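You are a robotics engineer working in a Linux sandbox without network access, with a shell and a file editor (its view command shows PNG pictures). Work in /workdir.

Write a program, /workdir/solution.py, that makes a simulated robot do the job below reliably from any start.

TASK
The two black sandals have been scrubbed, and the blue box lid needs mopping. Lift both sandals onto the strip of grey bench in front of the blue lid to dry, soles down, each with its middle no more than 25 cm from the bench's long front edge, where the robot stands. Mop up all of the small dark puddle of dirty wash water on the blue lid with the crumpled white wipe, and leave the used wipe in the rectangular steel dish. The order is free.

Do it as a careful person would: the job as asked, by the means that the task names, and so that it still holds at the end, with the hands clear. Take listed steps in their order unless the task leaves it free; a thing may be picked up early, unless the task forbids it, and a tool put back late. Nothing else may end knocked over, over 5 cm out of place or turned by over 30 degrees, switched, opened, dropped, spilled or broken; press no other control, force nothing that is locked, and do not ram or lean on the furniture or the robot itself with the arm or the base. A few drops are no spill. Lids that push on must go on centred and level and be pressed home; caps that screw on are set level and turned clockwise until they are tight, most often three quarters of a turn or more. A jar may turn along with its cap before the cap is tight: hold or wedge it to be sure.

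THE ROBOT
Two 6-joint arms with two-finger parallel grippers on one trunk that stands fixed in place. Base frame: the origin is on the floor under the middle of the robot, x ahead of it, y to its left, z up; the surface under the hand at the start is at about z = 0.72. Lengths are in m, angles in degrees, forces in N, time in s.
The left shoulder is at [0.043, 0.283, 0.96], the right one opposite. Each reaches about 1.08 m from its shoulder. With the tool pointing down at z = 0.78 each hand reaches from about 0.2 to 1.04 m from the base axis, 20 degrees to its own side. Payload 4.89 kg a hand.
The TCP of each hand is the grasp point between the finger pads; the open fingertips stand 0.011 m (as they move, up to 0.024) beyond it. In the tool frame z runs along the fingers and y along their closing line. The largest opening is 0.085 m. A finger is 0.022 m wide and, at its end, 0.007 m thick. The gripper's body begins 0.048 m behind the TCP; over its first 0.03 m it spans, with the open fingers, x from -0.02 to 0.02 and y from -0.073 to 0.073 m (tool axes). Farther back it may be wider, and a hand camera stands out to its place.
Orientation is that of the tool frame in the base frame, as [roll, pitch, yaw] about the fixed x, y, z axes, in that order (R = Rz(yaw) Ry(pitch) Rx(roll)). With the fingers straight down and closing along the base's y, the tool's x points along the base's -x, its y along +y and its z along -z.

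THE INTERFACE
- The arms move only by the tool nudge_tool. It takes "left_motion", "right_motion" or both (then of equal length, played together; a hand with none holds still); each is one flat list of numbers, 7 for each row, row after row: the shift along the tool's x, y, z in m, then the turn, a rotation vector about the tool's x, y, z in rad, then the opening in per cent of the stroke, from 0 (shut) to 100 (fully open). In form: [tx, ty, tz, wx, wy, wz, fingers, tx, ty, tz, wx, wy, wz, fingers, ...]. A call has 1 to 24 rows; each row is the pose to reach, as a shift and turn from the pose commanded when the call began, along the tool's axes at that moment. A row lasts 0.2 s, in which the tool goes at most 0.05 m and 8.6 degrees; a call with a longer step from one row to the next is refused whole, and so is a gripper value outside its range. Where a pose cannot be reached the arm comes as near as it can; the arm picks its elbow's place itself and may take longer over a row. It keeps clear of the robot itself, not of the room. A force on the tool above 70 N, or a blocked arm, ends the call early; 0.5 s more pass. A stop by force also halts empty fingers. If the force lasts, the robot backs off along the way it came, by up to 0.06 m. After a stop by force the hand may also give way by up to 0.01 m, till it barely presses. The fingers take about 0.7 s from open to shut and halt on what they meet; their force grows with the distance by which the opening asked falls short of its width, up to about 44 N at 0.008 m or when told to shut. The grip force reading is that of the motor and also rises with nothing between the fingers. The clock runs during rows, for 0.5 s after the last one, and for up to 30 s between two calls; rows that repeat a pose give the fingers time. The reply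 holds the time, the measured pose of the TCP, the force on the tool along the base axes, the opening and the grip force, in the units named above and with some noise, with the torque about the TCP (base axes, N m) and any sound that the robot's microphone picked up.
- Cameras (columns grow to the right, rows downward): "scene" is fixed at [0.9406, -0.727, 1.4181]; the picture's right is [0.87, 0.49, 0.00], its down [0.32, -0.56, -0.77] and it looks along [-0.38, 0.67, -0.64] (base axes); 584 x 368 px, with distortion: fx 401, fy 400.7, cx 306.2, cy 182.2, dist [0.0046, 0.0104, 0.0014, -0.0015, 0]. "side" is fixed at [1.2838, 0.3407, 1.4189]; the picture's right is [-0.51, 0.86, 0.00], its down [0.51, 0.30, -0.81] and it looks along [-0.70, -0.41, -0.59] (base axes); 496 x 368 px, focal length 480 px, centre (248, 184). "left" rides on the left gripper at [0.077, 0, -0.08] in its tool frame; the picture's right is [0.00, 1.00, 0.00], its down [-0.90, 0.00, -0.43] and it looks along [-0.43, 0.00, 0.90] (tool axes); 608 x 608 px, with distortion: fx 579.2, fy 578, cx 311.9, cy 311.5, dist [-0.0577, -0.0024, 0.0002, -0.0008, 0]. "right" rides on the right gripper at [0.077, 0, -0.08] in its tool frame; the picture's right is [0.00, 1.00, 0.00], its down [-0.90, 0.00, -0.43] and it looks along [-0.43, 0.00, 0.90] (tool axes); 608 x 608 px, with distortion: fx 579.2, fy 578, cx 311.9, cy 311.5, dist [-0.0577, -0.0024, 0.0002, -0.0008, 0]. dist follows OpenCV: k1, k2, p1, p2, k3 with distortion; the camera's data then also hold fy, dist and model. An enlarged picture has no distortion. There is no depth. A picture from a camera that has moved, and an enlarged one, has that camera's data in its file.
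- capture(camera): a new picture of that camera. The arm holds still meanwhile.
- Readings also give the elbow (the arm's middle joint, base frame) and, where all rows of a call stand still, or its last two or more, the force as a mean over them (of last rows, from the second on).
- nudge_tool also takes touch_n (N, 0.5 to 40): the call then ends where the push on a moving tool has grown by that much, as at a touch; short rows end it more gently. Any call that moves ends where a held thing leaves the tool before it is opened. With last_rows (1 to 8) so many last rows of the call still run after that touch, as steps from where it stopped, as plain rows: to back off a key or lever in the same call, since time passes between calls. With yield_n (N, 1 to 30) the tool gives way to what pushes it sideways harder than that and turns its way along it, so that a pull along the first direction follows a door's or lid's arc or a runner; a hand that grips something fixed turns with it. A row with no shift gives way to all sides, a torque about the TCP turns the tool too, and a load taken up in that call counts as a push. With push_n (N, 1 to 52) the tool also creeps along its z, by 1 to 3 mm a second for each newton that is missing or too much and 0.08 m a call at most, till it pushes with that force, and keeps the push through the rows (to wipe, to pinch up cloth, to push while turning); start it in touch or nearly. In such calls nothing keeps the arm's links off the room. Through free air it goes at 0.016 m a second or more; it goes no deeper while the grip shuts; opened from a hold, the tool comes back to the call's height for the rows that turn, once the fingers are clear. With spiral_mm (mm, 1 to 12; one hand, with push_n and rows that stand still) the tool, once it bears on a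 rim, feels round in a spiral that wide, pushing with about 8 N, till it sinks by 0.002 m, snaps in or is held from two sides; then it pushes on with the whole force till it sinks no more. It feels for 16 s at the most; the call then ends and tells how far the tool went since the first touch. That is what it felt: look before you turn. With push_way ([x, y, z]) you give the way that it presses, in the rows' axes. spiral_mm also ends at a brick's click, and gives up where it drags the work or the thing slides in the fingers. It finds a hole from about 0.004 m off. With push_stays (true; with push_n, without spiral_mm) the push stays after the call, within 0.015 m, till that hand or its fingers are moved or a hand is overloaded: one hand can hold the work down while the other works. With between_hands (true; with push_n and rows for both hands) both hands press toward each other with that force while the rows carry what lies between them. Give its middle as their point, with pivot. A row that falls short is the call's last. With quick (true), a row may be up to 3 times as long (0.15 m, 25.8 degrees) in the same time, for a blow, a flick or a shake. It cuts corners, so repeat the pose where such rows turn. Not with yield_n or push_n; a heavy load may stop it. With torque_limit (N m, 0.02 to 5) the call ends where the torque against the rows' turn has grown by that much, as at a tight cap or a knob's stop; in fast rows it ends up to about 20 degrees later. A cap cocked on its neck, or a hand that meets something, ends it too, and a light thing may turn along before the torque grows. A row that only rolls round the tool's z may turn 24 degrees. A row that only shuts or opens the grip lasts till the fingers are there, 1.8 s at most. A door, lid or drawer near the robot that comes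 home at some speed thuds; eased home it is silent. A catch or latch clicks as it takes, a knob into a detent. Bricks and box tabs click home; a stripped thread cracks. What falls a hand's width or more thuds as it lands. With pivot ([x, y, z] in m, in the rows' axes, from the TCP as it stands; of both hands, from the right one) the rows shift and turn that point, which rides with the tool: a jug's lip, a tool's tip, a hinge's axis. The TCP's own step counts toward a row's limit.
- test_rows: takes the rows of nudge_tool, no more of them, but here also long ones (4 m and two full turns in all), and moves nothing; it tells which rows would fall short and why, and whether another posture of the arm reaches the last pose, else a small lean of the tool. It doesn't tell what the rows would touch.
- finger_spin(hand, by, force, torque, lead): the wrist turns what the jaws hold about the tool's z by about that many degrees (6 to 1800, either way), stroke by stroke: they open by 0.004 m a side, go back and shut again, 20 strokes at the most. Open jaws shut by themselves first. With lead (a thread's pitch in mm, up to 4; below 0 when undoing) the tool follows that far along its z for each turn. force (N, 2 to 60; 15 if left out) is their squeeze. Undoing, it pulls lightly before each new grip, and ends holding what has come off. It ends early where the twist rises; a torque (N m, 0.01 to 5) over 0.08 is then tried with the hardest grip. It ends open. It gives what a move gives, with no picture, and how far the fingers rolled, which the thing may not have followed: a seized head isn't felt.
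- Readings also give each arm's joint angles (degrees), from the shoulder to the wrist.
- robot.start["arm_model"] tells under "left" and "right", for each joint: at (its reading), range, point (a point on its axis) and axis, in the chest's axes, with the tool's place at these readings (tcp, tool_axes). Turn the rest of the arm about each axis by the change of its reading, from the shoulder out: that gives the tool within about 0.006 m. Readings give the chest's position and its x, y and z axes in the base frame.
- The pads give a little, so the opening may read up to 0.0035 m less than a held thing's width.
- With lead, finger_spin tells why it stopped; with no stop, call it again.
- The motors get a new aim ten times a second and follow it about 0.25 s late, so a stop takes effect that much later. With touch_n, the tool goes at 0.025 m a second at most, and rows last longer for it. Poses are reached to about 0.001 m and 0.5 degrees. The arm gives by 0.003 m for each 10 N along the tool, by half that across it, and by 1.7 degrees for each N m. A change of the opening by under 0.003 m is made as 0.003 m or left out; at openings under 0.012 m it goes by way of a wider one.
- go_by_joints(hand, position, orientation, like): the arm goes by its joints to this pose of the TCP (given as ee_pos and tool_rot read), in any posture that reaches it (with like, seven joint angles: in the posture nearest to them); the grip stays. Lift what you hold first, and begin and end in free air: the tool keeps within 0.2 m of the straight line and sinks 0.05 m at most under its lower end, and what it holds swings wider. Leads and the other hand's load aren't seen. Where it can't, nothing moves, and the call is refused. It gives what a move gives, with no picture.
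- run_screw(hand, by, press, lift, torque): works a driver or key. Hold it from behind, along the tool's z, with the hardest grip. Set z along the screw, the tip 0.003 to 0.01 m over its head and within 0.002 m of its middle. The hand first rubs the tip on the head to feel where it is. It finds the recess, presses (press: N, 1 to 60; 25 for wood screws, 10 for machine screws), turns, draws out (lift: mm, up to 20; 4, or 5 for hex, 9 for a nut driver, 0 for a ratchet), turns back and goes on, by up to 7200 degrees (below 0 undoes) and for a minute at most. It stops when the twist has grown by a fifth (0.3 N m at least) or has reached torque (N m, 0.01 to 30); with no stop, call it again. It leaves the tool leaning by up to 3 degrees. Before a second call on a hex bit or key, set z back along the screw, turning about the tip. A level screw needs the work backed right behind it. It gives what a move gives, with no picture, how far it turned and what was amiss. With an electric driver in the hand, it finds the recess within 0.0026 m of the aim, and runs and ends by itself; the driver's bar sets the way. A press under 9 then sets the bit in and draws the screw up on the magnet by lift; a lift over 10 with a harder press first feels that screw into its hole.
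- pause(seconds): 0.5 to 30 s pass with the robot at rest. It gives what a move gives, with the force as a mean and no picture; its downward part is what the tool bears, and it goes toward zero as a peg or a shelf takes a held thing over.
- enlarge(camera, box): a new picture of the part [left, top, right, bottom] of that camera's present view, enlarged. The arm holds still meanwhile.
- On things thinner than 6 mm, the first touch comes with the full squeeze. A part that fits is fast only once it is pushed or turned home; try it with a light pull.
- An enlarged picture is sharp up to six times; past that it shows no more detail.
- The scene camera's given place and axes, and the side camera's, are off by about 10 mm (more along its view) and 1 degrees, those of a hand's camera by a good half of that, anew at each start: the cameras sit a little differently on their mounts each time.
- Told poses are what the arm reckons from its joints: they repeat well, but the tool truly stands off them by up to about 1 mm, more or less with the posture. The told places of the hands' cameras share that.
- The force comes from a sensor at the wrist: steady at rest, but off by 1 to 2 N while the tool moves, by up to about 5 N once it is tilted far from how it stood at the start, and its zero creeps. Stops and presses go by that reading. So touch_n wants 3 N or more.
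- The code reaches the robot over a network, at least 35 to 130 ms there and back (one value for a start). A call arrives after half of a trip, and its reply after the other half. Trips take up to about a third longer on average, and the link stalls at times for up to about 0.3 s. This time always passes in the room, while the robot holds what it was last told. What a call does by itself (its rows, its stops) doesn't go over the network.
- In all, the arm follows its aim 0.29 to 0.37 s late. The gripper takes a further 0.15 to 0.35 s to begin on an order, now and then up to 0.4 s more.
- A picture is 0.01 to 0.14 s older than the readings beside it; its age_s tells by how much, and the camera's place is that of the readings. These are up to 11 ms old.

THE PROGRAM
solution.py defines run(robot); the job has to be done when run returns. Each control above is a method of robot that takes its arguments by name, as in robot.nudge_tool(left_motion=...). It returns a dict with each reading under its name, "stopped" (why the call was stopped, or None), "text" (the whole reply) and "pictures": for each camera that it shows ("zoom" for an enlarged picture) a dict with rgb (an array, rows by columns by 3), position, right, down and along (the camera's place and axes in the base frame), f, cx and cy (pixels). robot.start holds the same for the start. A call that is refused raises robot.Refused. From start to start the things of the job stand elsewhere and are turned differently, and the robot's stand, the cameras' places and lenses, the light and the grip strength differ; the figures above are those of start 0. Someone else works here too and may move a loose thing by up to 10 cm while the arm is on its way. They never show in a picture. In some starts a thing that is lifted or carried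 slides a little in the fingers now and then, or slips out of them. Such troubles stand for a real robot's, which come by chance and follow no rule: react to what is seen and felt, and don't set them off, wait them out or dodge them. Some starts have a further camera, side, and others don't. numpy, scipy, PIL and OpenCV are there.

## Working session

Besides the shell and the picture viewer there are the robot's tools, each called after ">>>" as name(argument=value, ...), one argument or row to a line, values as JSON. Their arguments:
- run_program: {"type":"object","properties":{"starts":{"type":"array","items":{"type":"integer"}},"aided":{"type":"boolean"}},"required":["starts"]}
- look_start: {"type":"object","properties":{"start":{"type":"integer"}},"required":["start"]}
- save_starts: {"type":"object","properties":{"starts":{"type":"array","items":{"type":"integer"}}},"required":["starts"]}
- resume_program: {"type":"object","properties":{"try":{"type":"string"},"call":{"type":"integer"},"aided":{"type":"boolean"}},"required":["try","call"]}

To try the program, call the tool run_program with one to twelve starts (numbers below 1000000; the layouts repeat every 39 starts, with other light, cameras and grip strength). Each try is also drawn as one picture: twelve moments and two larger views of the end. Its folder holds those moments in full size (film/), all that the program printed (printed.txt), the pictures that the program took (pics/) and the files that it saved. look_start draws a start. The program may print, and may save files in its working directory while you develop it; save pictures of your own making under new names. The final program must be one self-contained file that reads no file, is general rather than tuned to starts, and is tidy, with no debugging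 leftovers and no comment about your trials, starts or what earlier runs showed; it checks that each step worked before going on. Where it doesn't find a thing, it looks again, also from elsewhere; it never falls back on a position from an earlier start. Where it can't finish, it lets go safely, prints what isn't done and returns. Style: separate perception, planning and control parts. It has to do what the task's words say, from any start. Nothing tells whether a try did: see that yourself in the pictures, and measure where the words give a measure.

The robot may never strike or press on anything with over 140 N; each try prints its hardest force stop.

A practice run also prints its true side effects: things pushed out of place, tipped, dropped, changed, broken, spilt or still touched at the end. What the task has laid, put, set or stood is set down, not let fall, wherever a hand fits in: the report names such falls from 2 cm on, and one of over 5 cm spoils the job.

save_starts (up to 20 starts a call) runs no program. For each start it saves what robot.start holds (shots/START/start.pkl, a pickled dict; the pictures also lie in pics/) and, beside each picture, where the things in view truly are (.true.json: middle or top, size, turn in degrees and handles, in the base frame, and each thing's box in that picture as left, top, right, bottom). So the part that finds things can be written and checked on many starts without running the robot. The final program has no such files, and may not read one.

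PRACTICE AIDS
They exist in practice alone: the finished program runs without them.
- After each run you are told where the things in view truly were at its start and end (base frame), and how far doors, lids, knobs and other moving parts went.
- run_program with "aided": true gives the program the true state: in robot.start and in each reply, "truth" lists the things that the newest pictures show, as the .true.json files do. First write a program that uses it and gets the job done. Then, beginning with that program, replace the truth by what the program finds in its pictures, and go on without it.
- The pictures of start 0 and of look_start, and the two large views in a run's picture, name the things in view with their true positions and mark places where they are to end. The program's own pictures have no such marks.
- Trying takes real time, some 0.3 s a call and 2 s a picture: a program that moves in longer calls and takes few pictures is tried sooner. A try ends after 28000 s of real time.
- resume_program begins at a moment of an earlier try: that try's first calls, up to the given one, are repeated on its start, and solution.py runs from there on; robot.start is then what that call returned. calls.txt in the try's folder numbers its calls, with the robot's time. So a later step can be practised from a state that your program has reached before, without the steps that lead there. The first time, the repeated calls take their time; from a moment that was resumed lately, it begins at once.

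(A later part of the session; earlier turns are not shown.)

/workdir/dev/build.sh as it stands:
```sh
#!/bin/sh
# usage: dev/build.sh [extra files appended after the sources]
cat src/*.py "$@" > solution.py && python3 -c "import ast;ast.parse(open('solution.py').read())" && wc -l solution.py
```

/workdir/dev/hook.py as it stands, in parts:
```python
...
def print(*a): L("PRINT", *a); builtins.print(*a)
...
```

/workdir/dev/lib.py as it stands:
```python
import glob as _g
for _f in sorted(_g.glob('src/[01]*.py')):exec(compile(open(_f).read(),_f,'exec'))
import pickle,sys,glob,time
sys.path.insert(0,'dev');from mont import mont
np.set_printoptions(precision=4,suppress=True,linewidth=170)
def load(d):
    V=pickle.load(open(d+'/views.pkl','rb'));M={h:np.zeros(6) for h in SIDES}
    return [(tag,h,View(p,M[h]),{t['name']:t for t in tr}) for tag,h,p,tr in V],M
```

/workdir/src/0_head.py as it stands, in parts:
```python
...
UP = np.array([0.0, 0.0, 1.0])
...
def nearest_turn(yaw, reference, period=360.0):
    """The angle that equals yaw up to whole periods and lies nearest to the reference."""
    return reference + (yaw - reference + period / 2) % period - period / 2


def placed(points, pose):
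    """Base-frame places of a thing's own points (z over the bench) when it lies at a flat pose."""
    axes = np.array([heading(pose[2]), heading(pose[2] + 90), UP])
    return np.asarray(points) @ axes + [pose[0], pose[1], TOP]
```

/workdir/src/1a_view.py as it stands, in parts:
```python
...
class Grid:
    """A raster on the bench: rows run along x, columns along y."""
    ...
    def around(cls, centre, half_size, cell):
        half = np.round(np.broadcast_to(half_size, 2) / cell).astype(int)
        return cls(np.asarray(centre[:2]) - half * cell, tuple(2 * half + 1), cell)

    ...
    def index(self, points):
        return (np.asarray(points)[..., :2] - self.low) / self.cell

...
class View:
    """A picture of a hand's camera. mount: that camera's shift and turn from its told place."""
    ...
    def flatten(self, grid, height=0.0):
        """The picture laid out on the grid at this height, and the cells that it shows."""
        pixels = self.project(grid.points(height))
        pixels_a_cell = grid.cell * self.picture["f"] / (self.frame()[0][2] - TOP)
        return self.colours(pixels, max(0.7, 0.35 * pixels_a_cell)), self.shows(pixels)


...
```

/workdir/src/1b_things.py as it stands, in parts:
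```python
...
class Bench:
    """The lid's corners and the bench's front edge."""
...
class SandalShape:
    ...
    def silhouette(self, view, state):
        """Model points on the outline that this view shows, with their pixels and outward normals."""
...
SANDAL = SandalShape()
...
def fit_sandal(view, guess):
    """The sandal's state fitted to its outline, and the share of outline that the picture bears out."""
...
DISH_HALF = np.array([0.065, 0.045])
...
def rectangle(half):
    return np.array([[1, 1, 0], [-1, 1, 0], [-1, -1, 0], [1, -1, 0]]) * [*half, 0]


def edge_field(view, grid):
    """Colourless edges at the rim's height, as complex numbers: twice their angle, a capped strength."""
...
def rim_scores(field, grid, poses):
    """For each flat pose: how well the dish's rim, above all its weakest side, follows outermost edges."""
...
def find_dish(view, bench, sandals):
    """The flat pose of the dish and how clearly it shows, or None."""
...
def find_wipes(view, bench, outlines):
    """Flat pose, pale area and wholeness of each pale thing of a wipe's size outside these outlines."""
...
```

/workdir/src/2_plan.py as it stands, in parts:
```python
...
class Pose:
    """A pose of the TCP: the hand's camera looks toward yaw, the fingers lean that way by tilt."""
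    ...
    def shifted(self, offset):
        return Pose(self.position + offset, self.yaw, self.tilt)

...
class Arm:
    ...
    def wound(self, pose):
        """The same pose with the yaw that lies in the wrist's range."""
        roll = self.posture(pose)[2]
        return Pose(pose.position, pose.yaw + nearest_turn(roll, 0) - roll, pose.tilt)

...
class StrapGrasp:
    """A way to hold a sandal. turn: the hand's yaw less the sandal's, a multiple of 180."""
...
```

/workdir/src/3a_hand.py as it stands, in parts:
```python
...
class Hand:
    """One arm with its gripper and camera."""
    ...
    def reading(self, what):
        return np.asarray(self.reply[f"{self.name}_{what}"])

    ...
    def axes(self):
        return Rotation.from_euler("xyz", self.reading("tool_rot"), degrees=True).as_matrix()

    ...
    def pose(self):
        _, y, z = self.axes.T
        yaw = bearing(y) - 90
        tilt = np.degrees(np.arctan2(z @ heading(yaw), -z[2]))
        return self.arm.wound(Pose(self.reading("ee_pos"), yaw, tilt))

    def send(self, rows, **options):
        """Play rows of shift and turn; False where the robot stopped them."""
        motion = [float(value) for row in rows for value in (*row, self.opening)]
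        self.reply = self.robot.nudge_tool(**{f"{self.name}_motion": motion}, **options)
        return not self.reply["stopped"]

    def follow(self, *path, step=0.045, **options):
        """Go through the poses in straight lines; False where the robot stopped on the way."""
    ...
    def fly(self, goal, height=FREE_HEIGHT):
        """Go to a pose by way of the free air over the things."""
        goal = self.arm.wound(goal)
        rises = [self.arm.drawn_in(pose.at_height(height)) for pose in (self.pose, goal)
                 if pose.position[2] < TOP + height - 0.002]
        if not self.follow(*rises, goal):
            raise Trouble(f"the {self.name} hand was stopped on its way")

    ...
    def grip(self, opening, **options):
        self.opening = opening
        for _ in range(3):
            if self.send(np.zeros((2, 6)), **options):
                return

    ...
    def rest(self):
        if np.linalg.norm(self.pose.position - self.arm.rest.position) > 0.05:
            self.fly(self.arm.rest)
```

>>> run_program(
  starts=[3,10],
  aided=true,
)

```text
start 3: the program ran to its end; ended at 55 s after 37 calls; force stops 0; side effects: none; picture: runs/023_start3/film.png
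truly, at the start (base frame, m): black right sandal middle [0.766, 0.309, 0.76], turned 136.0 degrees; bench front top [0.428, 0.22, 0.72], turned -90.0 degrees; black left sandal middle [0.98, -0.052, 0.76], turned 128.0 degrees; white wipe middle [0.809, -0.285, 0.731], its own corners [[0.805, -0.205, 0.727], [0.737, -0.35, 0.722], [0.851, -0.383, 0.72], [0.83, -0.211, 0.725]], 61% lying open; steel dish for used swabs middle [0.515, -0.15, 0.729], turned -150.0 degrees; pale blue toothbrush middle [0.77, 0.5, 0.727], turned 0.0 degrees; yellow hand brush middle [0.49, 0.6, 0.732], turned -90.0 degrees; cotton swab middle [0.918, 0.439, 0.747], turned -74.0 degrees; cotton swab middle [0.915, 0.445, 0.743], turned -99.0 degrees; cotton swab middle [0.917, 0.434, 0.741], turned -66.0 degrees; cotton swab middle [0.92, 0.444, 0.743], turned -99.0 degrees; cotton swab middle [0.921, 0.436, 0.741], turned -66.0 degrees; cotton swab middle [0.917, 0.449, 0.738], turned -112.0 degrees; cotton swab middle [0.926, 0.447, 0.746], turned -99.0 degrees; cotton swab middle [0.921, 0.43, 0.735], turned -51.0 degrees; cotton swab middle [0.925, 0.44, 0.741], turned -66.0 degrees
truly, at the end (base frame, m): black right sandal middle [0.766, 0.309, 0.76], turned 136.0 degrees; bench front top [0.428, 0.22, 0.72], turned -90.0 degrees; black left sandal middle [0.885, -0.047, 0.76], turned 127.0 degrees; white wipe middle [0.809, -0.285, 0.731], its own corners [[0.805, -0.205, 0.727], [0.737, -0.35, 0.722], [0.851, -0.383, 0.72], [0.83, -0.211, 0.725]], 61% lying open; steel dish for used swabs middle [0.515, -0.15, 0.729], turned -150.0 degrees; white bowl middle [0.968, 0.18, 0.75], turned -90.0 degrees; yellow hand brush middle [0.49, 0.6, 0.732], turned -90.0 degrees;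 yellow tape roll middle [0.43, 0.75, 0.735], turned -90.0 degrees; steel pump dish middle [0.98, 0.292, 0.815], slid to -0.0 (shut 0.0, open 0.006); steel pump collar middle [0.98, 0.292, 0.768], turned -81.0 degrees; glass pump bottle middle [0.98, 0.292, 0.76], turned -81.0 degrees; shoe soap bottle middle [0.97, -0.56, 0.805], turned -90.0 degrees
truly, parts that move: steel pump dish slides from 0 (shut) to 6 (open) mm: -0 at the start, -0 to -0 on the way, -0 at the end

start 10: the program ran to its end; ended at 56 s after 37 calls; force stops 0; side effects: none; picture: runs/023_start10/film.png
truly, at the start (base frame, m): black right sandal middle [0.766, 0.31, 0.76], turned 136.0 degrees; bench front top [0.428, 0.22, 0.72], turned -90.0 degrees; black left sandal middle [0.945, 0.027, 0.76], turned -175.0 degrees; white wipe middle [0.809, -0.285, 0.731], its own corners [[0.805, -0.205, 0.727], [0.737, -0.35, 0.722], [0.851, -0.383, 0.72], [0.83, -0.211, 0.725]], 61% lying open; steel dish for used swabs middle [0.476, -0.358, 0.729], turned 73.0 degrees; pale blue toothbrush middle [0.77, 0.5, 0.727], turned 0.0 degrees; yellow hand brush middle [0.49, 0.6, 0.732], turned -90.0 degrees; steel pump dish middle [0.98, 0.292, 0.815], slid to -0.0 (shut 0.0, open 0.006); cotton swab middle [0.918, 0.439, 0.747], turned -74.0 degrees; cotton swab middle [0.917, 0.434, 0.741], turned -66.0 degrees; cotton swab middle [0.915, 0.446, 0.743], turned -99.0 degrees; steel pump collar middle [0.98, 0.292, 0.768], turned -81.0 degrees; cotton swab middle [0.92, 0.444, 0.743], turned -98.0 degrees; cotton swab middle [0.921, 0.436, 0.741], turned -66.0 degrees; cotton swab middle [0.921, 0.43, 0.735], turned -51.0 degrees; cotton swab middle [0.917, 0.45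, 0.738], turned -112.0 degrees
truly, at the end (base frame, m): black right sandal middle [0.766, 0.31, 0.76], turned 136.0 degrees; bench front top [0.428, 0.22, 0.72], turned -90.0 degrees; black left sandal middle [0.799, -0.005, 0.76], turned -153.0 degrees; white wipe middle [0.809, -0.285, 0.731], its own corners [[0.805, -0.205, 0.727], [0.737, -0.35, 0.722], [0.851, -0.383, 0.72], [0.83, -0.211, 0.725]], 61% lying open; steel dish for used swabs middle [0.476, -0.358, 0.729], turned 73.0 degrees; white bowl middle [0.968, 0.18, 0.75], turned -90.0 degrees; steel pump dish middle [0.98, 0.292, 0.815], slid to -0.0 (shut 0.0, open 0.006); steel pump collar middle [0.98, 0.292, 0.768], turned -81.0 degrees; glass pump bottle middle [0.98, 0.292, 0.76], turned -81.0 degrees; yellow hand brush middle [0.49, 0.6, 0.732], turned -90.0 degrees; yellow tape roll middle [0.43, 0.75, 0.735], turned -90.0 degrees; cotton swab middle [0.927, 0.426, 0.729], turned -26.0 degrees; cotton swab middle [0.921, 0.43, 0.735], turned -51.0 degrees; cotton swab middle [0.943, 0.425, 0.726], turned 23.0 degrees; cotton swab middle [0.917, 0.434, 0.741], turned -66.0 degrees; cotton swab middle [0.928, 0.43, 0.729], turned -26.0 degrees
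truly, parts that move: steel pump dish slides from 0 (shut) to 6 (open) mm: -0 at the start, -0 to -0 on the way, -0 at the end
```

```bash
cd /workdir && cat runs/023_start3/log.txt runs/023_start10/log.txt | cut -c1-300
```

```text
4 1 tilt 15 dz 0.0012 hand [-0.035  -0.0176 -0.0008] F [1.4 1.8 3. ] pt [-0.0261 -0.0078  0.    ] [ 9.80e-01 -5.20e-02  1.28e+02 -1.00e+00] [ 9.71e-01 -4.30e-02  1.41e+02 -1.00e+00] 0 None
  after [ 9.71e-01 -4.30e-02  1.41e+02 -1.00e+00]
8 1 tilt 10 dz 0.0006 hand [-0.0337 -0.0183 -0.0023] F [2.4 1.8 5. ] pt [-0.0313 -0.0159  0.    ] [ 9.71e-01 -4.30e-02  1.41e+02 -1.00e+00] [ 9.42e-01 -5.60e-02  1.43e+02 -1.00e+00] 0 None
  after [ 9.42e-01 -5.60e-02  1.43e+02 -1.00e+00]
14 1 tilt 0 dz -0.0014 hand [-0.0325 -0.0174 -0.0043] F [ 6.2  4.6 10.2] pt [-0.0252 -0.0106  0.    ] [ 9.42e-01 -5.60e-02  1.43e+02 -1.00e+00] [ 9.22e-01 -5.90e-02  1.48e+02 -1.00e+00] 2 None
  after [ 9.23e-01 -5.90e-02  1.49e+02 -1.00e+00]
4 1 tilt 0 dz -0.0014 hand [-0.0357 -0.0188 -0.0006] F [1.6 1.7 2.9] pt [-0.0257 -0.0122  0.    ] [ 9.23e-01 -5.90e-02  1.49e+02 -1.00e+00] [ 9.04e-01 -5.80e-02  1.57e+02 -1.00e+00] 0 None
  after [ 9.04e-01 -5.80e-02  1.57e+02 -1.00e+00]
8 -1 tilt 20 dz 0.0023 hand [-0.0355 -0.013  -0.0019] F [4.  1.3 5.1] pt [-0.0258 -0.0152  0.    ] [ 9.04e-01 -5.80e-02  1.57e+02 -1.00e+00] [ 8.94e-01 -4.80e-02  1.39e+02 -1.00e+00] 0 None
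  after [ 8.94e-01 -4.80e-02  1.39e+02 -1.00e+00]
6 -1 tilt 15 dz 0.0014 hand [-0.0365 -0.0129 -0.0015] F [3.8 0.5 3.5] pt [-0.0235 -0.0125  0.    ] [ 8.94e-01 -4.80e-02  1.39e+02 -1.00e+00] [ 8.85e-01 -4.70e-02  1.27e+02 -1.00e+00] 0 None
  after [ 8.85e-01 -4.70e-02  1.27e+02 -1.00e+00]
4 1 tilt 0 dz -0.0020 hand [-0.0355 -0.0186 -0.0005] F [1.9 1.6 2.3] pt [-0.0225 -0.0086  0.    ] [ 9.45e-01  2.70e-02 -1.75e+02 -1.00e+00] [ 9.13e-01  5.40e-02 -1.55e+02 -1.00e+00] 0 None
  after [ 9.14e-01  5.40e-02 -1.55e+02 -1.00e+00]
8 1 tilt 0 dz -0.0022 hand [-0.0335 -0.0194 -0.0021] F [3.1 1.9 5.1] pt [-0.0145 -0.0086  0.    ] [ 9.14e-01  5.40e-02 -1.55e+02 -1.00e+00] [ 9.01e-01  4.20e-02 -1.57e+02 -1.00e+00] 4 None
  after [ 9.03e-01  4.30e-02 -1.57e+02 -1.00e+00]
14 1 tilt 0 dz -0.0016 hand [-0.0326 -0.0177 -0.0035] F [5.1 2.6 8.6] pt [-0.0189 -0.0117  0.    ] [ 9.03e-01  4.30e-02 -1.57e+02 -1.00e+00] [ 8.81e-01  3.80e-02 -1.53e+02 -1.00e+00] 4 None
  after [ 8.83e-01  3.90e-02 -1.53e+02 -1.00e+00]
4 1 tilt 0 dz -0.0021 hand [-0.0342 -0.0191 -0.0008] F [1.7 1.6 2.5] pt [-0.028 -0.015  0.   ] [ 8.83e-01  3.90e-02 -1.53e+02 -1.00e+00] [ 8.55e-01  2.40e-02 -1.53e+02 -1.00e+00] 0 None
  after [ 8.55e-01  2.50e-02 -1.53e+02 -1.00e+00]
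8 -1 tilt 25 dz 0.0030 hand [-0.0334 -0.018  -0.0027] F [4.6 2.3 5.1] pt [-0.027 -0.016  0.   ] [ 8.55e-01  2.50e-02 -1.53e+02 -1.00e+00] [ 8.28e-01  9.00e-03 -1.53e+02 -1.00e+00] 0 None
  after [ 8.27e-01  9.00e-03 -1.53e+02 -1.00e+00]
6 -1 tilt 15 dz 0.0011 hand [-0.0333 -0.0172 -0.0023] F [3.5 2.4 4.7] pt [-0.028 -0.014  0.   ] [ 8.27e-01  9.00e-03 -1.53e+02 -1.00e+00] [ 7.99e-01 -5.00e-03 -1.53e+02 -1.00e+00] 0 None
  after [ 7.99e-01 -5.00e-03 -1.53e+02 -1.00e+00]
```

```bash
cd /workdir && cat dev/mont.py && cat >> dev/lib.py <<'E'
def load2(d):
    V,M,B,extra=pickle.load(open(d+'/views2.pkl','rb'));out=[];T={}
    for tag,h,p,tr in V:
        p=dict(p);p['rgb']=cv2.imdecode(p['rgb'],1);T=dict(T);T.update({t['name']:t for t in tr})
        out.append((tag,h,View(p,M[h]),T))
    return out,Bench(*B[:2]),B[2],extra
E
cat > /tmp/a.py <<'E'
exec(open('dev/lib.py').read())
V,bench,cl,_=load2('runs/020_start3');ims=[]
for i,(tag,h,v,T) in enumerate(V):
    if 'tow' in tag and not ims:
        t=T['black left sandal'];s=np.r_[t['centre'][:2],t['yaw'],-1];print(tag,fit_sandal(v,s),s)
        im=v.picture['rgb'].copy();pts,px,n=SANDAL.silhouette(v,s);print(len(pts))
        for p in px:cv2.circle(im,tuple(p.astype(int)),1,(255,0,0),-1)
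        ims.append(im)
for tag,h,v,T in V[-2:]:
    print(tag,find_dish(v,bench,[]),T['steel dish for used swabs']['centre'],T['steel dish for used swabs']['yaw'],find_wipes(v,bench,[]));ims.append(v.picture['rgb'])
cv2.imwrite('view/a.png',np.hstack(ims)[...,::-1])
E
python3 /tmp/a.py
```

```text
import sys, cv2, numpy as np, os
def mont(paths,out,cols=3,scale=1.0,labels=None):
    ims=[]
    for i,p in enumerate(paths):
        im=cv2.imread(p) if isinstance(p,str) else p
        if im is None: continue
        if scale!=1: im=cv2.resize(im,None,fx=scale,fy=scale,interpolation=cv2.INTER_AREA if scale<1 else cv2.INTER_CUBIC)
        im=im.copy()
        cv2.putText(im,str(labels[i]) if labels else (p[-28:] if isinstance(p,str) else str(i)),(4,14),0,0.5,(0,255,255),1)
        ims.append(im)
    h=max(i.shape[0] for i in ims); w=max(i.shape[1] for i in ims)
    rows=(len(ims)+cols-1)//cols
    M=np.zeros((rows*h,cols*w,3),np.uint8)
    for k,im in enumerate(ims):
        M[k//cols*h:k//cols*h+im.shape[0],k%cols*w:k%cols*w+im.shape[1]]=im
    cv2.imwrite(out,M)
if __name__=='__main__':
    mont(sys.argv[4:],sys.argv[1],int(sys.argv[2]),float(sys.argv[3]))
confirm_sandal/g/tow_sandal (array([  0.9826,  -0.0514, 128.5981,  -1.    ]), np.float64(0.7046580773042616)) [  0.98   -0.052 128.     -1.   ]
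153
look/run/run (array([ 0.5121, -0.1589, 31.5   ]), np.float64(0.5764908546179126)) [0.515, -0.15, 0.729] -150.0 [(array([   0.5129,   -0.1538, -148.4412]), np.float64(0.0051199999999999996), np.False_)]
look/run/run (array([ 0.794 , -0.3258, -9.    ]), np.float64(0.2020342740911537)) [0.515, -0.15, 0.729] -150.0 [(array([ 0.806 , -0.3036, 86.1197]), np.float64(0.013359999999999999), np.True_)]
```

View /workdir/view/a.png

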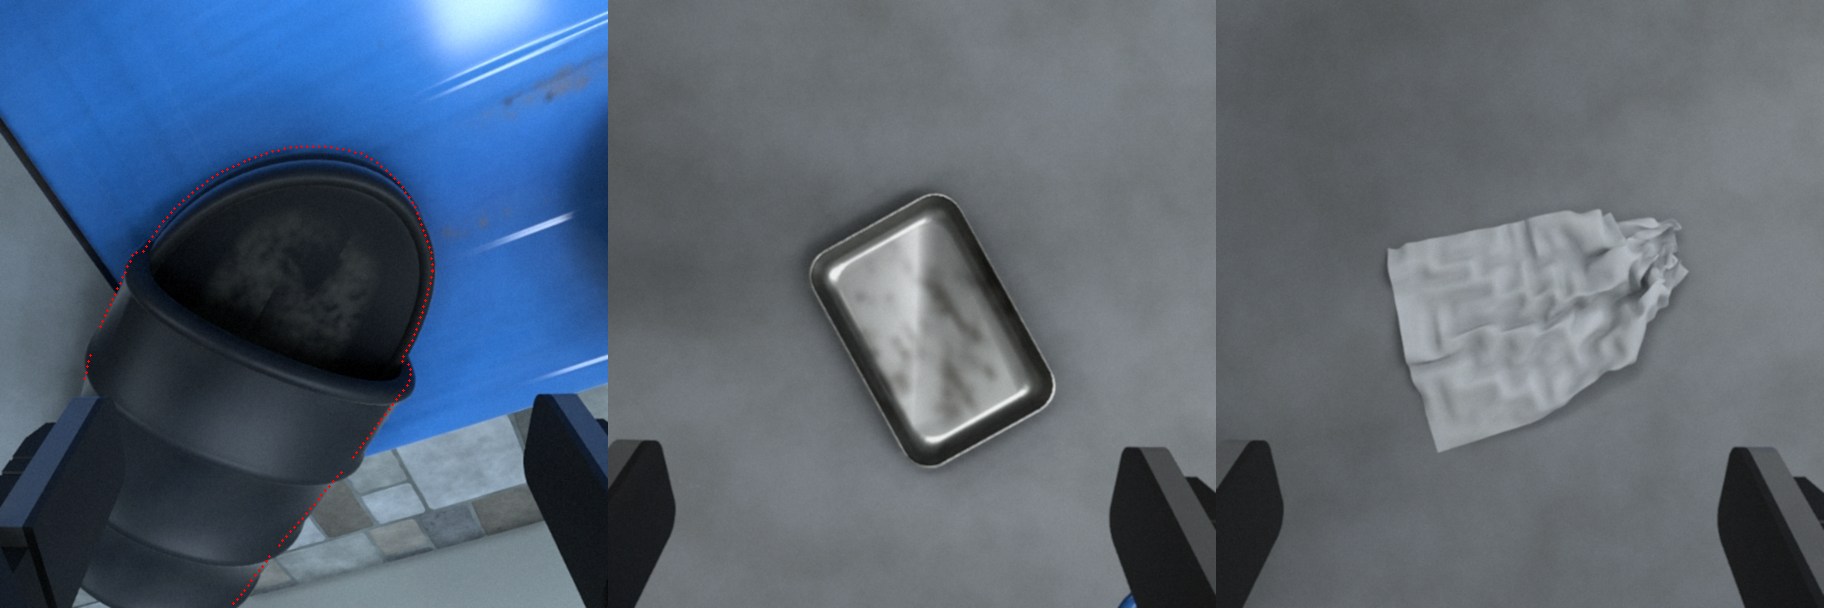

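```bash
cd /workdir && cat > /tmp/a.py <<'E'
exec(open('dev/lib.py').read())
V,bench,cl,_=load2('runs/020_start3');ims=[]
tag,h,v,T=V[-2];t=T['steel dish for used swabs'];s=np.r_[t['centre'][:2],t['yaw']]
g=Grid.around(s,.1,.0004);im=v.flatten(g,.018)[0].clip(0,255).astype('u1').copy()
for p,c in((s,(0,255,0)),(find_dish(v,bench,[])[0],(255,0,0))):
    cv2.polylines(im,[g.index(placed(rectangle(DISH_HALF),p))[:,::-1].round().astype('i4')],True,c,1)
g=Grid.around(s,.1,.002);f=ndimage.gaussian_filter(edge_field(v,g),1.0)
print(rim_scores(f,g,np.array([s,find_dish(v,bench,[])[0]])))
e=cv2.resize((abs(f)*255).astype('u1'),im.shape[:2],interpolation=0)
cv2.imwrite('view/a.png',np.hstack([im[...,::-1],np.dstack([e]*3)]))
E
python3 /tmp/a.py
```

```text
[0.5204 0.576 ]
```

View /workdir/view/a.png

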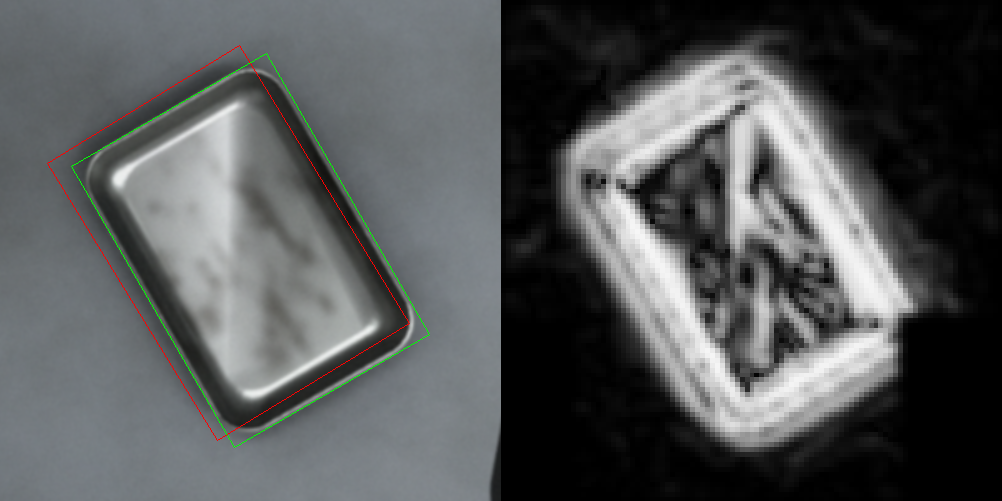

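```bash
cd /workdir && cat > dev/x4.py <<'E'


import builtins
_log=open('log.txt','w')
def run(robot):
    H=Hand(robot,'left');Hand(robot,'right').rest();name='black right sandal';last={}
    def T():
        for t in H.reply['truth']:
            if t['name']==name:last['t']=t
        return last['t']
    def S():t=T();return np.r_[t['centre'][:2],t['yaw'],1]
    def F():return H.reading('wrist_force')
    def tf():t=T();return 't%d f%d'%(t['tilt'],1000*(t['foot_top_z'][0]-.72))
    o=np.array([t for t in robot.start['truth'] if t['name']=='bench front'][0]['top'][:2])
    spots=[np.r_[o+[.07,.16],140,1],np.r_[o+[.07,.06],120,1]]
    if abs(robot.start['left_ee_pos'][0]-.636)<1e-3:
        trials=[(-.056,0,.011,0,180),(-.058,0,.014,0,180),(-.056,.003,.011,0,0),(-.056,-.006,.011,0,0),(-.056,-.004,.011,0,180),(-.056,.008,.011,0,0),(-.06,0,.011,0,180),(-.053,0,.013,-10,180)]
    else:
        trials=[(-.056,0,.011,0,180),(-.055,0,.009,0,180),(-.056,0,.011,0,0),(-.058,0,.014,0,0),(-.054,0,.012,8,0),(-.054,0,.012,-8,180),(-.05,0,.012,20,0),(-.05,0,.014,30,0)]
    for i,(x,y,h,tilt,turn) in enumerate(trials):
        for _ in range(2):
            s=S();g=StrapGrasp('left',H.arm.wound(Pose(H.pose.position,s[2]+turn)).yaw-s[2],tilt);tip=(x,y,h);p=g.pose(s,tip)
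            back=-p.axes[:,2]
            H.fly(p.shifted(back*(.095-h)/back[2]),.1)
        out='%d %d %d %d %d |'%(x*1e3,y*1e3,h*1e3,tilt,turn)
        H.follow(p.shifted(back*.025));ok=H.follow(p,step=.005,touch_n=15);out+=' ok%d dz%d F%s moved %s'%(ok,1e3*(H.pose.position[2]-p.position[2]),F().round(),((S()-s)[:2]*1e3).round())
        if not ok:
            H.follow(H.pose.shifted(back*.08));builtins.print(out,file=_log,flush=True);continue
        if i in(0,2):
            for op in(94,88,80,70):H.grip(op);out+=' %d/%d'%(H.width*1e3,H.reading('finger_force'))
        H.grip(0);out+=' F%d'%F()[2]
        H.follow(p.shifted(UP*.035),step=.01);out+=' w%d/%d | %s'%(H.width*1e3,H.reading('finger_force'),tf())
        goal=spots[i%2].copy();goal[2]=nearest_turn(goal[2],s[2]);q=g.pose(goal,tip)
        H.follow(q.shifted(UP*.035),step=.025);H.send(np.zeros((5,6)));out+=' | %s T%s'%(tf(),H.reading('ft_torque'))
        H.follow(q.shifted(UP*.002),step=.008);out+=' F%s'%F().round();H.grip(100)
        H.follow(q.shifted(-q.axes[:,2]*.025),step=.01);out+=' rel %s F%s'%(tf(),F().round())
        H.follow(q.shifted(-q.axes[:,2]*.09),step=.02);builtins.print(out,tf(),((S()-goal)[:2]*1e3).round(),file=_log,flush=True)
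        if T()['tilt']>20:break
E
dev/build.sh dev/x4.py
```

```text
1107 solution.py
```

>>> run_program(
  starts=[3,8],
  aided=true,
)

```text
start 3: the program ran to its end; ended at 150 s after 86 calls; force stops 4, the hardest at 70 N; side effects: none; picture: runs/024_start3/film.png
truly, at the start (base frame, m): black right sandal middle [0.766, 0.309, 0.76], turned 136.0 degrees; bench front top [0.428, 0.22, 0.72], turned -90.0 degrees; black left sandal middle [0.98, -0.052, 0.76], turned 128.0 degrees; white wipe middle [0.809, -0.285, 0.731], its own corners [[0.805, -0.205, 0.727], [0.737, -0.35, 0.722], [0.851, -0.383, 0.72], [0.83, -0.211, 0.725]], 61% lying open; steel dish for used swabs middle [0.515, -0.15, 0.729], turned -150.0 degrees; pale blue toothbrush middle [0.77, 0.5, 0.727], turned 0.0 degrees; yellow hand brush middle [0.49, 0.6, 0.732], turned -90.0 degrees; cotton swab middle [0.918, 0.439, 0.747], turned -74.0 degrees; cotton swab middle [0.915, 0.445, 0.743], turned -99.0 degrees; cotton swab middle [0.917, 0.434, 0.741], turned -66.0 degrees; cotton swab middle [0.92, 0.444, 0.743], turned -99.0 degrees; cotton swab middle [0.921, 0.436, 0.741], turned -66.0 degrees; cotton swab middle [0.917, 0.449, 0.738], turned -112.0 degrees; cotton swab middle [0.926, 0.447, 0.746], turned -99.0 degrees; cotton swab middle [0.921, 0.43, 0.735], turned -51.0 degrees; cotton swab middle [0.925, 0.44, 0.741], turned -66.0 degrees
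truly, at the end (base frame, m): black right sandal middle [0.496, 0.282, 0.76], turned 121.0 degrees; bench front top [0.428, 0.22, 0.72], turned -90.0 degrees; black left sandal middle [0.98, -0.052, 0.76], turned 128.0 degrees; white wipe middle [0.809, -0.285, 0.731], its own corners [[0.805, -0.205, 0.727], [0.737, -0.35, 0.722], [0.851, -0.383, 0.72], [0.83, -0.211, 0.725]], 61% lying open; steel dish for used swabs middle [0.515, -0.15, 0.729], turned -150.0 degrees; cream brush cup middle [0.66, -0.52, 0.768], turned -90.0 degrees; yellow hand brush middle [0.49, 0.6, 0.732], turned -90.0 degrees; pale blue toothbrush middle [0.77, 0.5, 0.727], turned 0.0 degrees; white bowl middle [0.968, 0.18, 0.75], turned -90.0 degrees; cotton swab middle [0.917, 0.434, 0.74], turned -66.0 degrees; cotton swab middle [0.918, 0.439, 0.747], turned -74.0 degrees
truly, parts that move: steel pump dish slides from 0 (shut) to 6 (open) mm: -0 at the start, -0 to -0 on the way, -0 at the end

start 8: the program ran to its end; ended at 177 s after 102 calls; force stops 0; side effects: none; picture: runs/024_start8/film.png
truly, at the start (base frame, m): black right sandal middle [0.716, 0.259, 0.76], turned 136.0 degrees; bench front top [0.378, 0.17, 0.72], turned -90.0 degrees; black left sandal middle [0.813, -0.058, 0.76], turned -6.0 degrees; white wipe middle [0.759, -0.335, 0.731], its own corners [[0.755, -0.255, 0.727], [0.687, -0.401, 0.722], [0.801, -0.433, 0.72], [0.78, -0.261, 0.725]], 62% lying open; steel dish for used swabs middle [0.655, -0.254, 0.729], turned 173.0 degrees; cream brush cup middle [0.61, -0.57, 0.768], turned -90.0 degrees; pale blue toothbrush middle [0.72, 0.45, 0.727], turned 0.0 degrees; sponge middle [0.75, -0.61, 0.736]; steel pump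 dish middle [0.93, 0.242, 0.815], slid to -0.0 (shut 0.0, open 0.006); steel pump collar middle [0.93, 0.242, 0.768], turned -81.0 degrees; cotton swab middle [0.868, 0.389, 0.747], turned -74.0 degrees; cotton swab middle [0.865, 0.395, 0.743], turned -99.0 degrees; cotton swab middle [0.867, 0.384, 0.741], turned -66.0 degrees; cotton swab middle [0.87, 0.394, 0.743], turned -99.0 degrees; cotton swab middle [0.871, 0.386, 0.741], turned -66.0 degrees; cotton swab middle [0.871, 0.38, 0.735], turned -51.0 degrees
truly, at the end (base frame, m): black right sandal middle [0.444, 0.237, 0.76], turned 120.0 degrees; bench front top [0.378, 0.17, 0.72], turned -90.0 degrees; black left sandal middle [0.813, -0.058, 0.76], turned -6.0 degrees; white wipe middle [0.759, -0.335, 0.731], its own corners [[0.755, -0.255, 0.727], [0.687, -0.401, 0.722], [0.801, -0.433, 0.72], [0.78, -0.261, 0.725]], 62% lying open; steel dish for used swabs middle [0.655, -0.254, 0.729], turned 173.0 degrees; cream brush cup middle [0.61, -0.57, 0.768], turned -90.0 degrees; pale blue toothbrush middle [0.72, 0.45, 0.727], turned 0.0 degrees; yellow hand brush middle [0.44, 0.55, 0.732], turned -90.0 degrees; white bowl middle [0.918, 0.13, 0.75], turned -90.0 degrees; steel pump dish middle [0.93, 0.242, 0.815], slid to -0.0 (shut 0.0, open 0.006); steel pump collar middle [0.93, 0.242, 0.768], turned -81.0 degrees; cotton swab middle [0.867, 0.384, 0.74], turned -66.0 degrees; glass pump bottle middle [0.93, 0.242, 0.76], turned -81.0 degrees; cotton swab middle [0.871, 0.38, 0.735], turned -51.0 degrees; cotton swab middle [0.868, 0.389, 0.747], turned -74.0 degrees
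truly, parts that move: steel pump dish slides from 0 (shut) to 6 (open) mm: -0 at the start, -0 to -0 on the way, -0 at the end
```

```bash
cd /workdir && cat runs/024_start3/log.txt runs/024_start8/log.txt | cut -c1-300
```

```text
-56 0 11 0 180 | ok1 dz0 F[1. 1. 0.] moved [0. 0.] 81/2 75/5 70/9 64/18 F8 w61/26 | t10 f-4 | t9 f-1 T[-0.03  0.04  0.01] F[-0. -1. 10.] rel t0 f0 F[0. 1. 1.] t0 f0 [-1.  1.]
-58 0 14 0 180 | ok1 dz0 F[-0. -0.  2.] moved [0. 0.] F5 w59/26 | t1 f26 | t0 f29 T[-0.31 -0.01  0.  ] F[ 1. -0.  1.] rel t0 f0 F[1. 0. 0.] t0 f0 [-1.  2.]
-56 3 11 0 0 | ok0 dz6 F[1. 1. 0.] moved [-1. -1.]
-56 -6 11 0 0 | ok0 dz6 F[0. 1. 3.] moved [0. 0.]
-56 -4 11 0 180 | ok0 dz7 F[2. 0. 1.] moved [1. 0.]
-56 8 11 0 0 | ok1 dz4 F[ 2.  4. 10.] moved [0. 0.] F24 w0/20 | t1 f-2 | t0 f-1 T[-0.06  0.17 -0.02] F[-1.  1.  4.] rel t0 f0 F[0. 1. 0.] t0 f0 [26. 21.]
-60 0 11 0 180 | ok1 dz0 F[0. 0. 1.] moved [0. 0.] F10 w59/26 | t0 f28 | t0 f32 T[-0.07 -0.1  -0.01] F[0. 1. 2.] rel t0 f0 F[ 0.  1. -0.] t0 f0 [0. 0.]
-53 0 13 -10 180 | ok1 dz0 F[0. 1. 2.] moved [0. 0.] F9 w59/26 | t1 f28 | t0 f31 T[-0.25 -0.05  0.01] F[-1.  3.  3.] rel t0 f0 F[-0.  1.  1.] t0 f0 [-2.  2.]
-56 0 11 0 180 | ok1 dz0 F[-0.  0. -0.] moved [0. 0.] 81/2 76/4 71/9 65/17 F9 w60/24 | t1 f28 | t0 f32 T[-0.04 -0.14 -0.03] F[-1. -0.  3.] rel t0 f0 F[-1.  1.  0.] t0 f0 [-1.  1.]
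-55 0 9 0 180 | ok0 dz3 F[-0. -0.  0.] moved [0. 0.]
-56 0 11 0 0 | ok1 dz0 F[0. 1. 1.] moved [0. 0.] 81/1 75/4 71/8 64/15 F4 w60/24 | t8 f3 | t8 f5 T[-0.16 -0.1  -0.02] F[1. 1. 3.] rel t0 f0 F[-0.  0. -0.] t0 f0 [-2.  1.]
-58 0 14 0 0 | ok1 dz0 F[-1.  0.  0.] moved [0. 0.] F5 w60/25 | t0 f28 | t0 f31 T[-0.14 -0.05 -0.02] F[-3.  1.  7.] rel t0 f0 F[-1.  1. -0.] t0 f0 [-1.  2.]
-54 0 12 8 0 | ok1 dz0 F[-1.  1.  0.] moved [0. 0.] F4 w60/27 | t0 f30 | t0 f32 T[-0.05 -0.11 -0.01] F[-1.  1. -1.] rel t0 f0 F[-0.  0. -0.] t0 f0 [-1.  0.]
-54 0 12 -8 180 | ok1 dz0 F[-0.  1.  2.] moved [0. 0.] F7 w60/26 | t0 f31 | t0 f32 T[-0.25 -0.03  0.01] F[-1.  1. -1.] rel t0 f0 F[-0.  1. -0.] t0 f0 [0. 0.]
-50 0 12 20 0 | ok1 dz0 F[-0.  1.  1.] moved [0. 0.] F7 w60/25 | t0 f28 | t5 f15 T[-0.16 -0.1   0.02] F[1. 1. 3.] rel t0 f0 F[-0.  1. -0.] t0 f0 [-3.  2.]
-50 0 14 30 0 | ok1 dz0 F[2. 1. 1.] moved [0. 0.] F5 w60/25 | t0 f31 | t0 f0 T[-0.17 -0.04  0.02] F[-7.  2. 47.] rel t0 f0 F[0. 2. 0.] t0 f0 [-4.  7.]
```

```bash
cd /workdir && cat dev/showmop2.py dev/wetq.py; ls runs/016_start0 runs/015_start0 runs/017_start9; cat runs/016_start0/log.txt | cut -c1-100 | head -40; grep -h -E 'touch|shut|dish' runs/017_start*/log.txt | cut -c1-170; python3 dev/showmop2.py runs/016_start0 2>&1 | tail -3; ls -la view
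```

```text
import cv2,sys,pickle,numpy as np
sys.path.insert(0,'dev')
from mont import mont
log,E=pickle.load(open(sys.argv[1]+'/mop.pkl','rb'))
ims=[cv2.resize(im[...,::-1],None,fx=1.6,fy=1.6,interpolation=cv2.INTER_CUBIC) for p,im,h in log]
ims.append(cv2.cvtColor(np.clip(E*200+55,0,255).astype('uint8'),cv2.COLOR_GRAY2BGR))
mont(ims,'view/a.png',8,1)
import cv2,sys,glob,numpy as np
for d in sys.argv[1:]:
    L=sorted(glob.glob(d+'/pics/*left.png'))[-8:];out=[]
    for f in L:
        im=cv2.imread(f)[370:510,242:420]
        bg=cv2.medianBlur(cv2.morphologyEx(cv2.GaussianBlur(im,(0,0),1.5),cv2.MORPH_CLOSE,cv2.getStructuringElement(2,(71,71))),21).astype(float)
        I=cv2.GaussianBlur(im,(0,0),1).astype(float)
        t=np.clip((I[...,0]-70)/(bg[...,0]-70),.03,1);h=-np.log(t);h[h<0.12]=0
        out.append('%d/%d'%(h.sum(),(h>.35).sum()))
        if f==L[0]:print(I[60,100],bg[60,100])
    print(d,out)
runs/015_start0:
calls.txt
film
film.png
log.txt
pics
printed.txt
solution.py

runs/016_start0:
calls.txt
film
film.png
log.txt
mop.pkl
pics
printed.txt
solution.py

runs/017_start9:
calls.txt
film
film.png
log.txt
pics
printed.txt
solution.py
0 [-0.006  0.     0.   ] 1815 1841 39.2
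1 [-0.009  0.032  0.   ] 1911 2056 49.7
2 [-0.026  0.04   0.   ] 1459 1644 60.2
3 [-0.033  0.053  0.   ] 1331 1433 70.7
4 [-0.038  0.055  0.   ] 1139 1278 81.2
5 [-0.032  0.046  0.   ] 1079 1218 91.8
6 [-0.046  0.009  0.   ] 909 1037 101.9
7 [-0.028  0.027  0.   ] 673 731 112.2
8 [-0.026  0.023  0.   ] 568 571 122.3
9 [-0.013  0.053  0.   ] 392 404 132.8
10 [0.009 0.007 0.   ] 312 226 143.1
11 [-0.007 -0.012  0.   ] 261 197 152.8
12 [-0.045  0.026  0.   ] 232 177 163.3
13 [-0.05   0.027  0.   ] 188 134 174.3
14 [-0.042  0.02   0.   ] 134 67 184.8
15 [-0.009 -0.003  0.   ] 105 22 194.9
16 [-0.045  0.012  0.   ] 110 21 205.0
17 [-0.006  0.012  0.   ] 91 0 215.1
18 [-0.05  0.    0.  ] 104 3 225.5
19 [-0.043 -0.008  0.   ] 94 3 235.6
20 [-0.045  0.006  0.   ] 76 1 245.9
21 [-0.051 -0.031  0.   ] 74 0 255.7
22 [-0.011  0.012  0.   ] 59 0 265.8
23 [-0.054 -0.011  0.   ] 69 0 275.9
24 [-0.048  0.003  0.   ] 70 0 286.0
25 [-0.042 -0.002  0.   ] 68 0 296.1
26 [-0.046 -0.033  0.   ] 73 0 305.8
27 [-0.041 -0.001  0.   ] 64 0 315.9
28 [-0.051 -0.006  0.   ] 73 0 326.1
29 [-0.015 -0.03   0.   ] 76 0 335.8
touch t 8.7 [0.7568, -0.3448, 0.7322] [-179.9, 0.0, 170.7] F [-0.6, 0.5, 1.5] T [-0.06, -0.11, 0.02] w 0.0853 0.7 stop ): the force on the tool changed b
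shut t 14.0 [0.7575, -0.3448, 0.7453] [179.8, -0.2, 171.0] F [-0.8, 1.0, 3.2] T [0.04, -0.08, -0.01] w 0.0019 44.9 stop 
dish t 20.1 [0.4871, -0.2845, 0.7494] [180.0, 0.0, 138.1] F [-0.6, 0.0, 1.0] T [0.01, -0.08, 0.05] w 0.0019 45.0 stop ): the force on the tool changed b
touch t 9.0 [0.758, -0.3902, 0.7311] [180.0, 0.0, -98.9] F [-0.1, 0.2, 1.4] T [-0.01, 0.03, -0.01] w 0.0853 0.6 stop ): the force on the tool changed b
shut t 17.1 [0.7584, -0.3902, 0.7442] [-179.7, -0.1, -98.9] F [0.3, 0.6, 3.7] T [-0.01, 0.03, 0.0] w 0.0024 4.7 stop 
dish t 23.4 [0.5487, -0.2943, 0.7487] [180.0, 0.3, -39.3] F [0.5, 0.4, 1.0] T [-0.05, 0.07, -0.02] w 0.0024 4.1 stop ): the force on the tool changed b
touch t 34.9 [0.5481, -0.2939, 0.7356] [-179.6, 0.0, -128.9] F [0.6, -0.1, 2.0] T [0.07, 0.11, 0.0] w 0.0853 0.7 stop ): the force on the tool changed b
shut t 43.1 [0.5478, -0.294, 0.7486] [-179.9, 0.2, -128.9] F [0.5, -0.5, 2.3] T [0.04, 0.07, -0.02] w 0.0036 7.9 stop 
touch t 8.5 [0.7551, -0.3647, 0.74] [-180.0, 0.0, -99.2] F [0.4, -0.7, 1.9] T [0.1, 0.01, 0.01] w 0.0592 0.1 stop ): the force on the tool changed b
shut t 20.8 [0.7554, -0.3646, 0.7451] [-179.9, 0.0, -98.8] F [-0.7, -0.1, 4.9] T [0.0, 0.08, -0.01] w 0.0019 12.7 stop 
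dish t 26.9 [0.4683, -0.2222, 0.7495] [-179.9, -0.2, -54.2] F [0.6, -0.7, 0.5] T [0.11, 0.1, -0.01] w 0.0019 12.3 stop ): the force on the tool changed b
touch t 38.7 [0.4538, -0.2018, 0.7363] [-179.7, 0.2, -144.0] F [0.1, -0.6, 2.3] T [0.04, 0.0, -0.01] w 0.0852 0.3 stop ): the force on the tool changed b
shut t 46.6 [0.4533, -0.2024, 0.7499] [-179.8, 0.0, -144.1] F [1.3, -0.7, 4.2] T [0.08, 0.13, -0.01] w 0.0032 14.6 stop 
touch t 8.4 [0.7586, -0.3952, 0.732] [179.9, 0.2, 171.1] F [-0.6, -0.9, 1.6] T [0.09, -0.04, -0.01] w 0.0853 0.2 stop ): the force on the tool changed b
shut t 16.2 [0.7583, -0.3949, 0.7451] [179.9, -0.2, 170.8] F [-0.7, -0.8, 4.6] T [0.09, 0.01, 0.0] w 0.002 15.5 stop 
dish t 21.8 [0.5046, -0.2767, 0.7491] [179.7, -0.1, 137.8] F [0.2, -0.4, 1.0] T [0.0, 0.03, 0.02] w 0.002 15.0 stop ): the force on the tool changed b
total 4656
drwxr-xr-x 2 agent agent    4096 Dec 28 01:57 .
drwxr-xr-x 9 agent agent    4096 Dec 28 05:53 ..
-rw-r--r-- 1 agent agent  665388 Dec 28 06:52 a.png
-rw-r--r-- 1 agent agent 4088178 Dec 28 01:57 b.png
```

View /workdir/view/a.png

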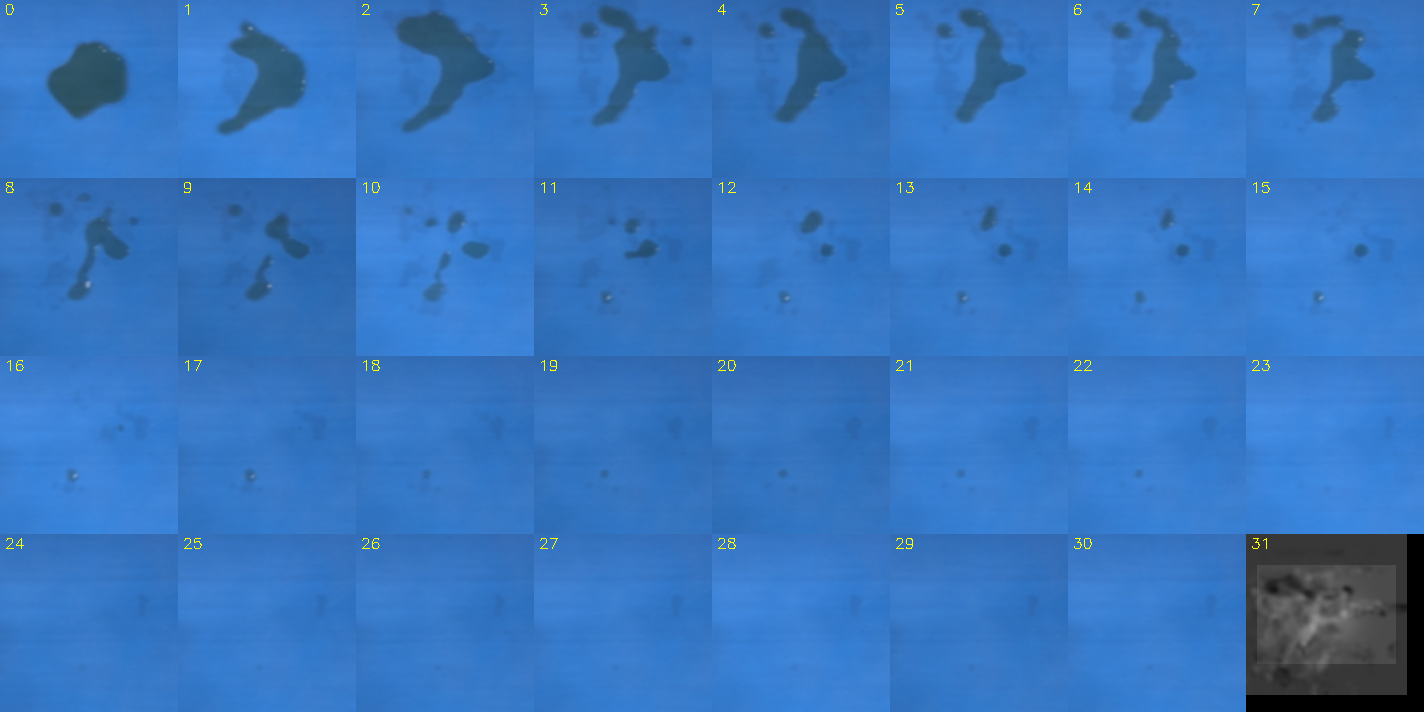

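```bash
cd /workdir && ls runs/016_start0/pics | grep png | tail -3; ls runs/017_start9/pics | grep png; python3 dev/mont.py view/b.png 3 0.75 $(ls runs/016_start0/pics/*left.png | sed -n '2p') $(ls runs/016_start0/pics/*left.png | tail -1) $(ls runs/016_start0/pics/*right.png | tail -1) $(ls runs/017_start9/pics/*.png | grep -E 'left|right' | sed -n '3,5p')
```

```text
225_left.png
231_left.png
232_right.png
000_left.png
000_right.png
000_scene.png
000_side.png
010_left.png
017_right.png
018_left.png
025_right.png
026_left.png
```

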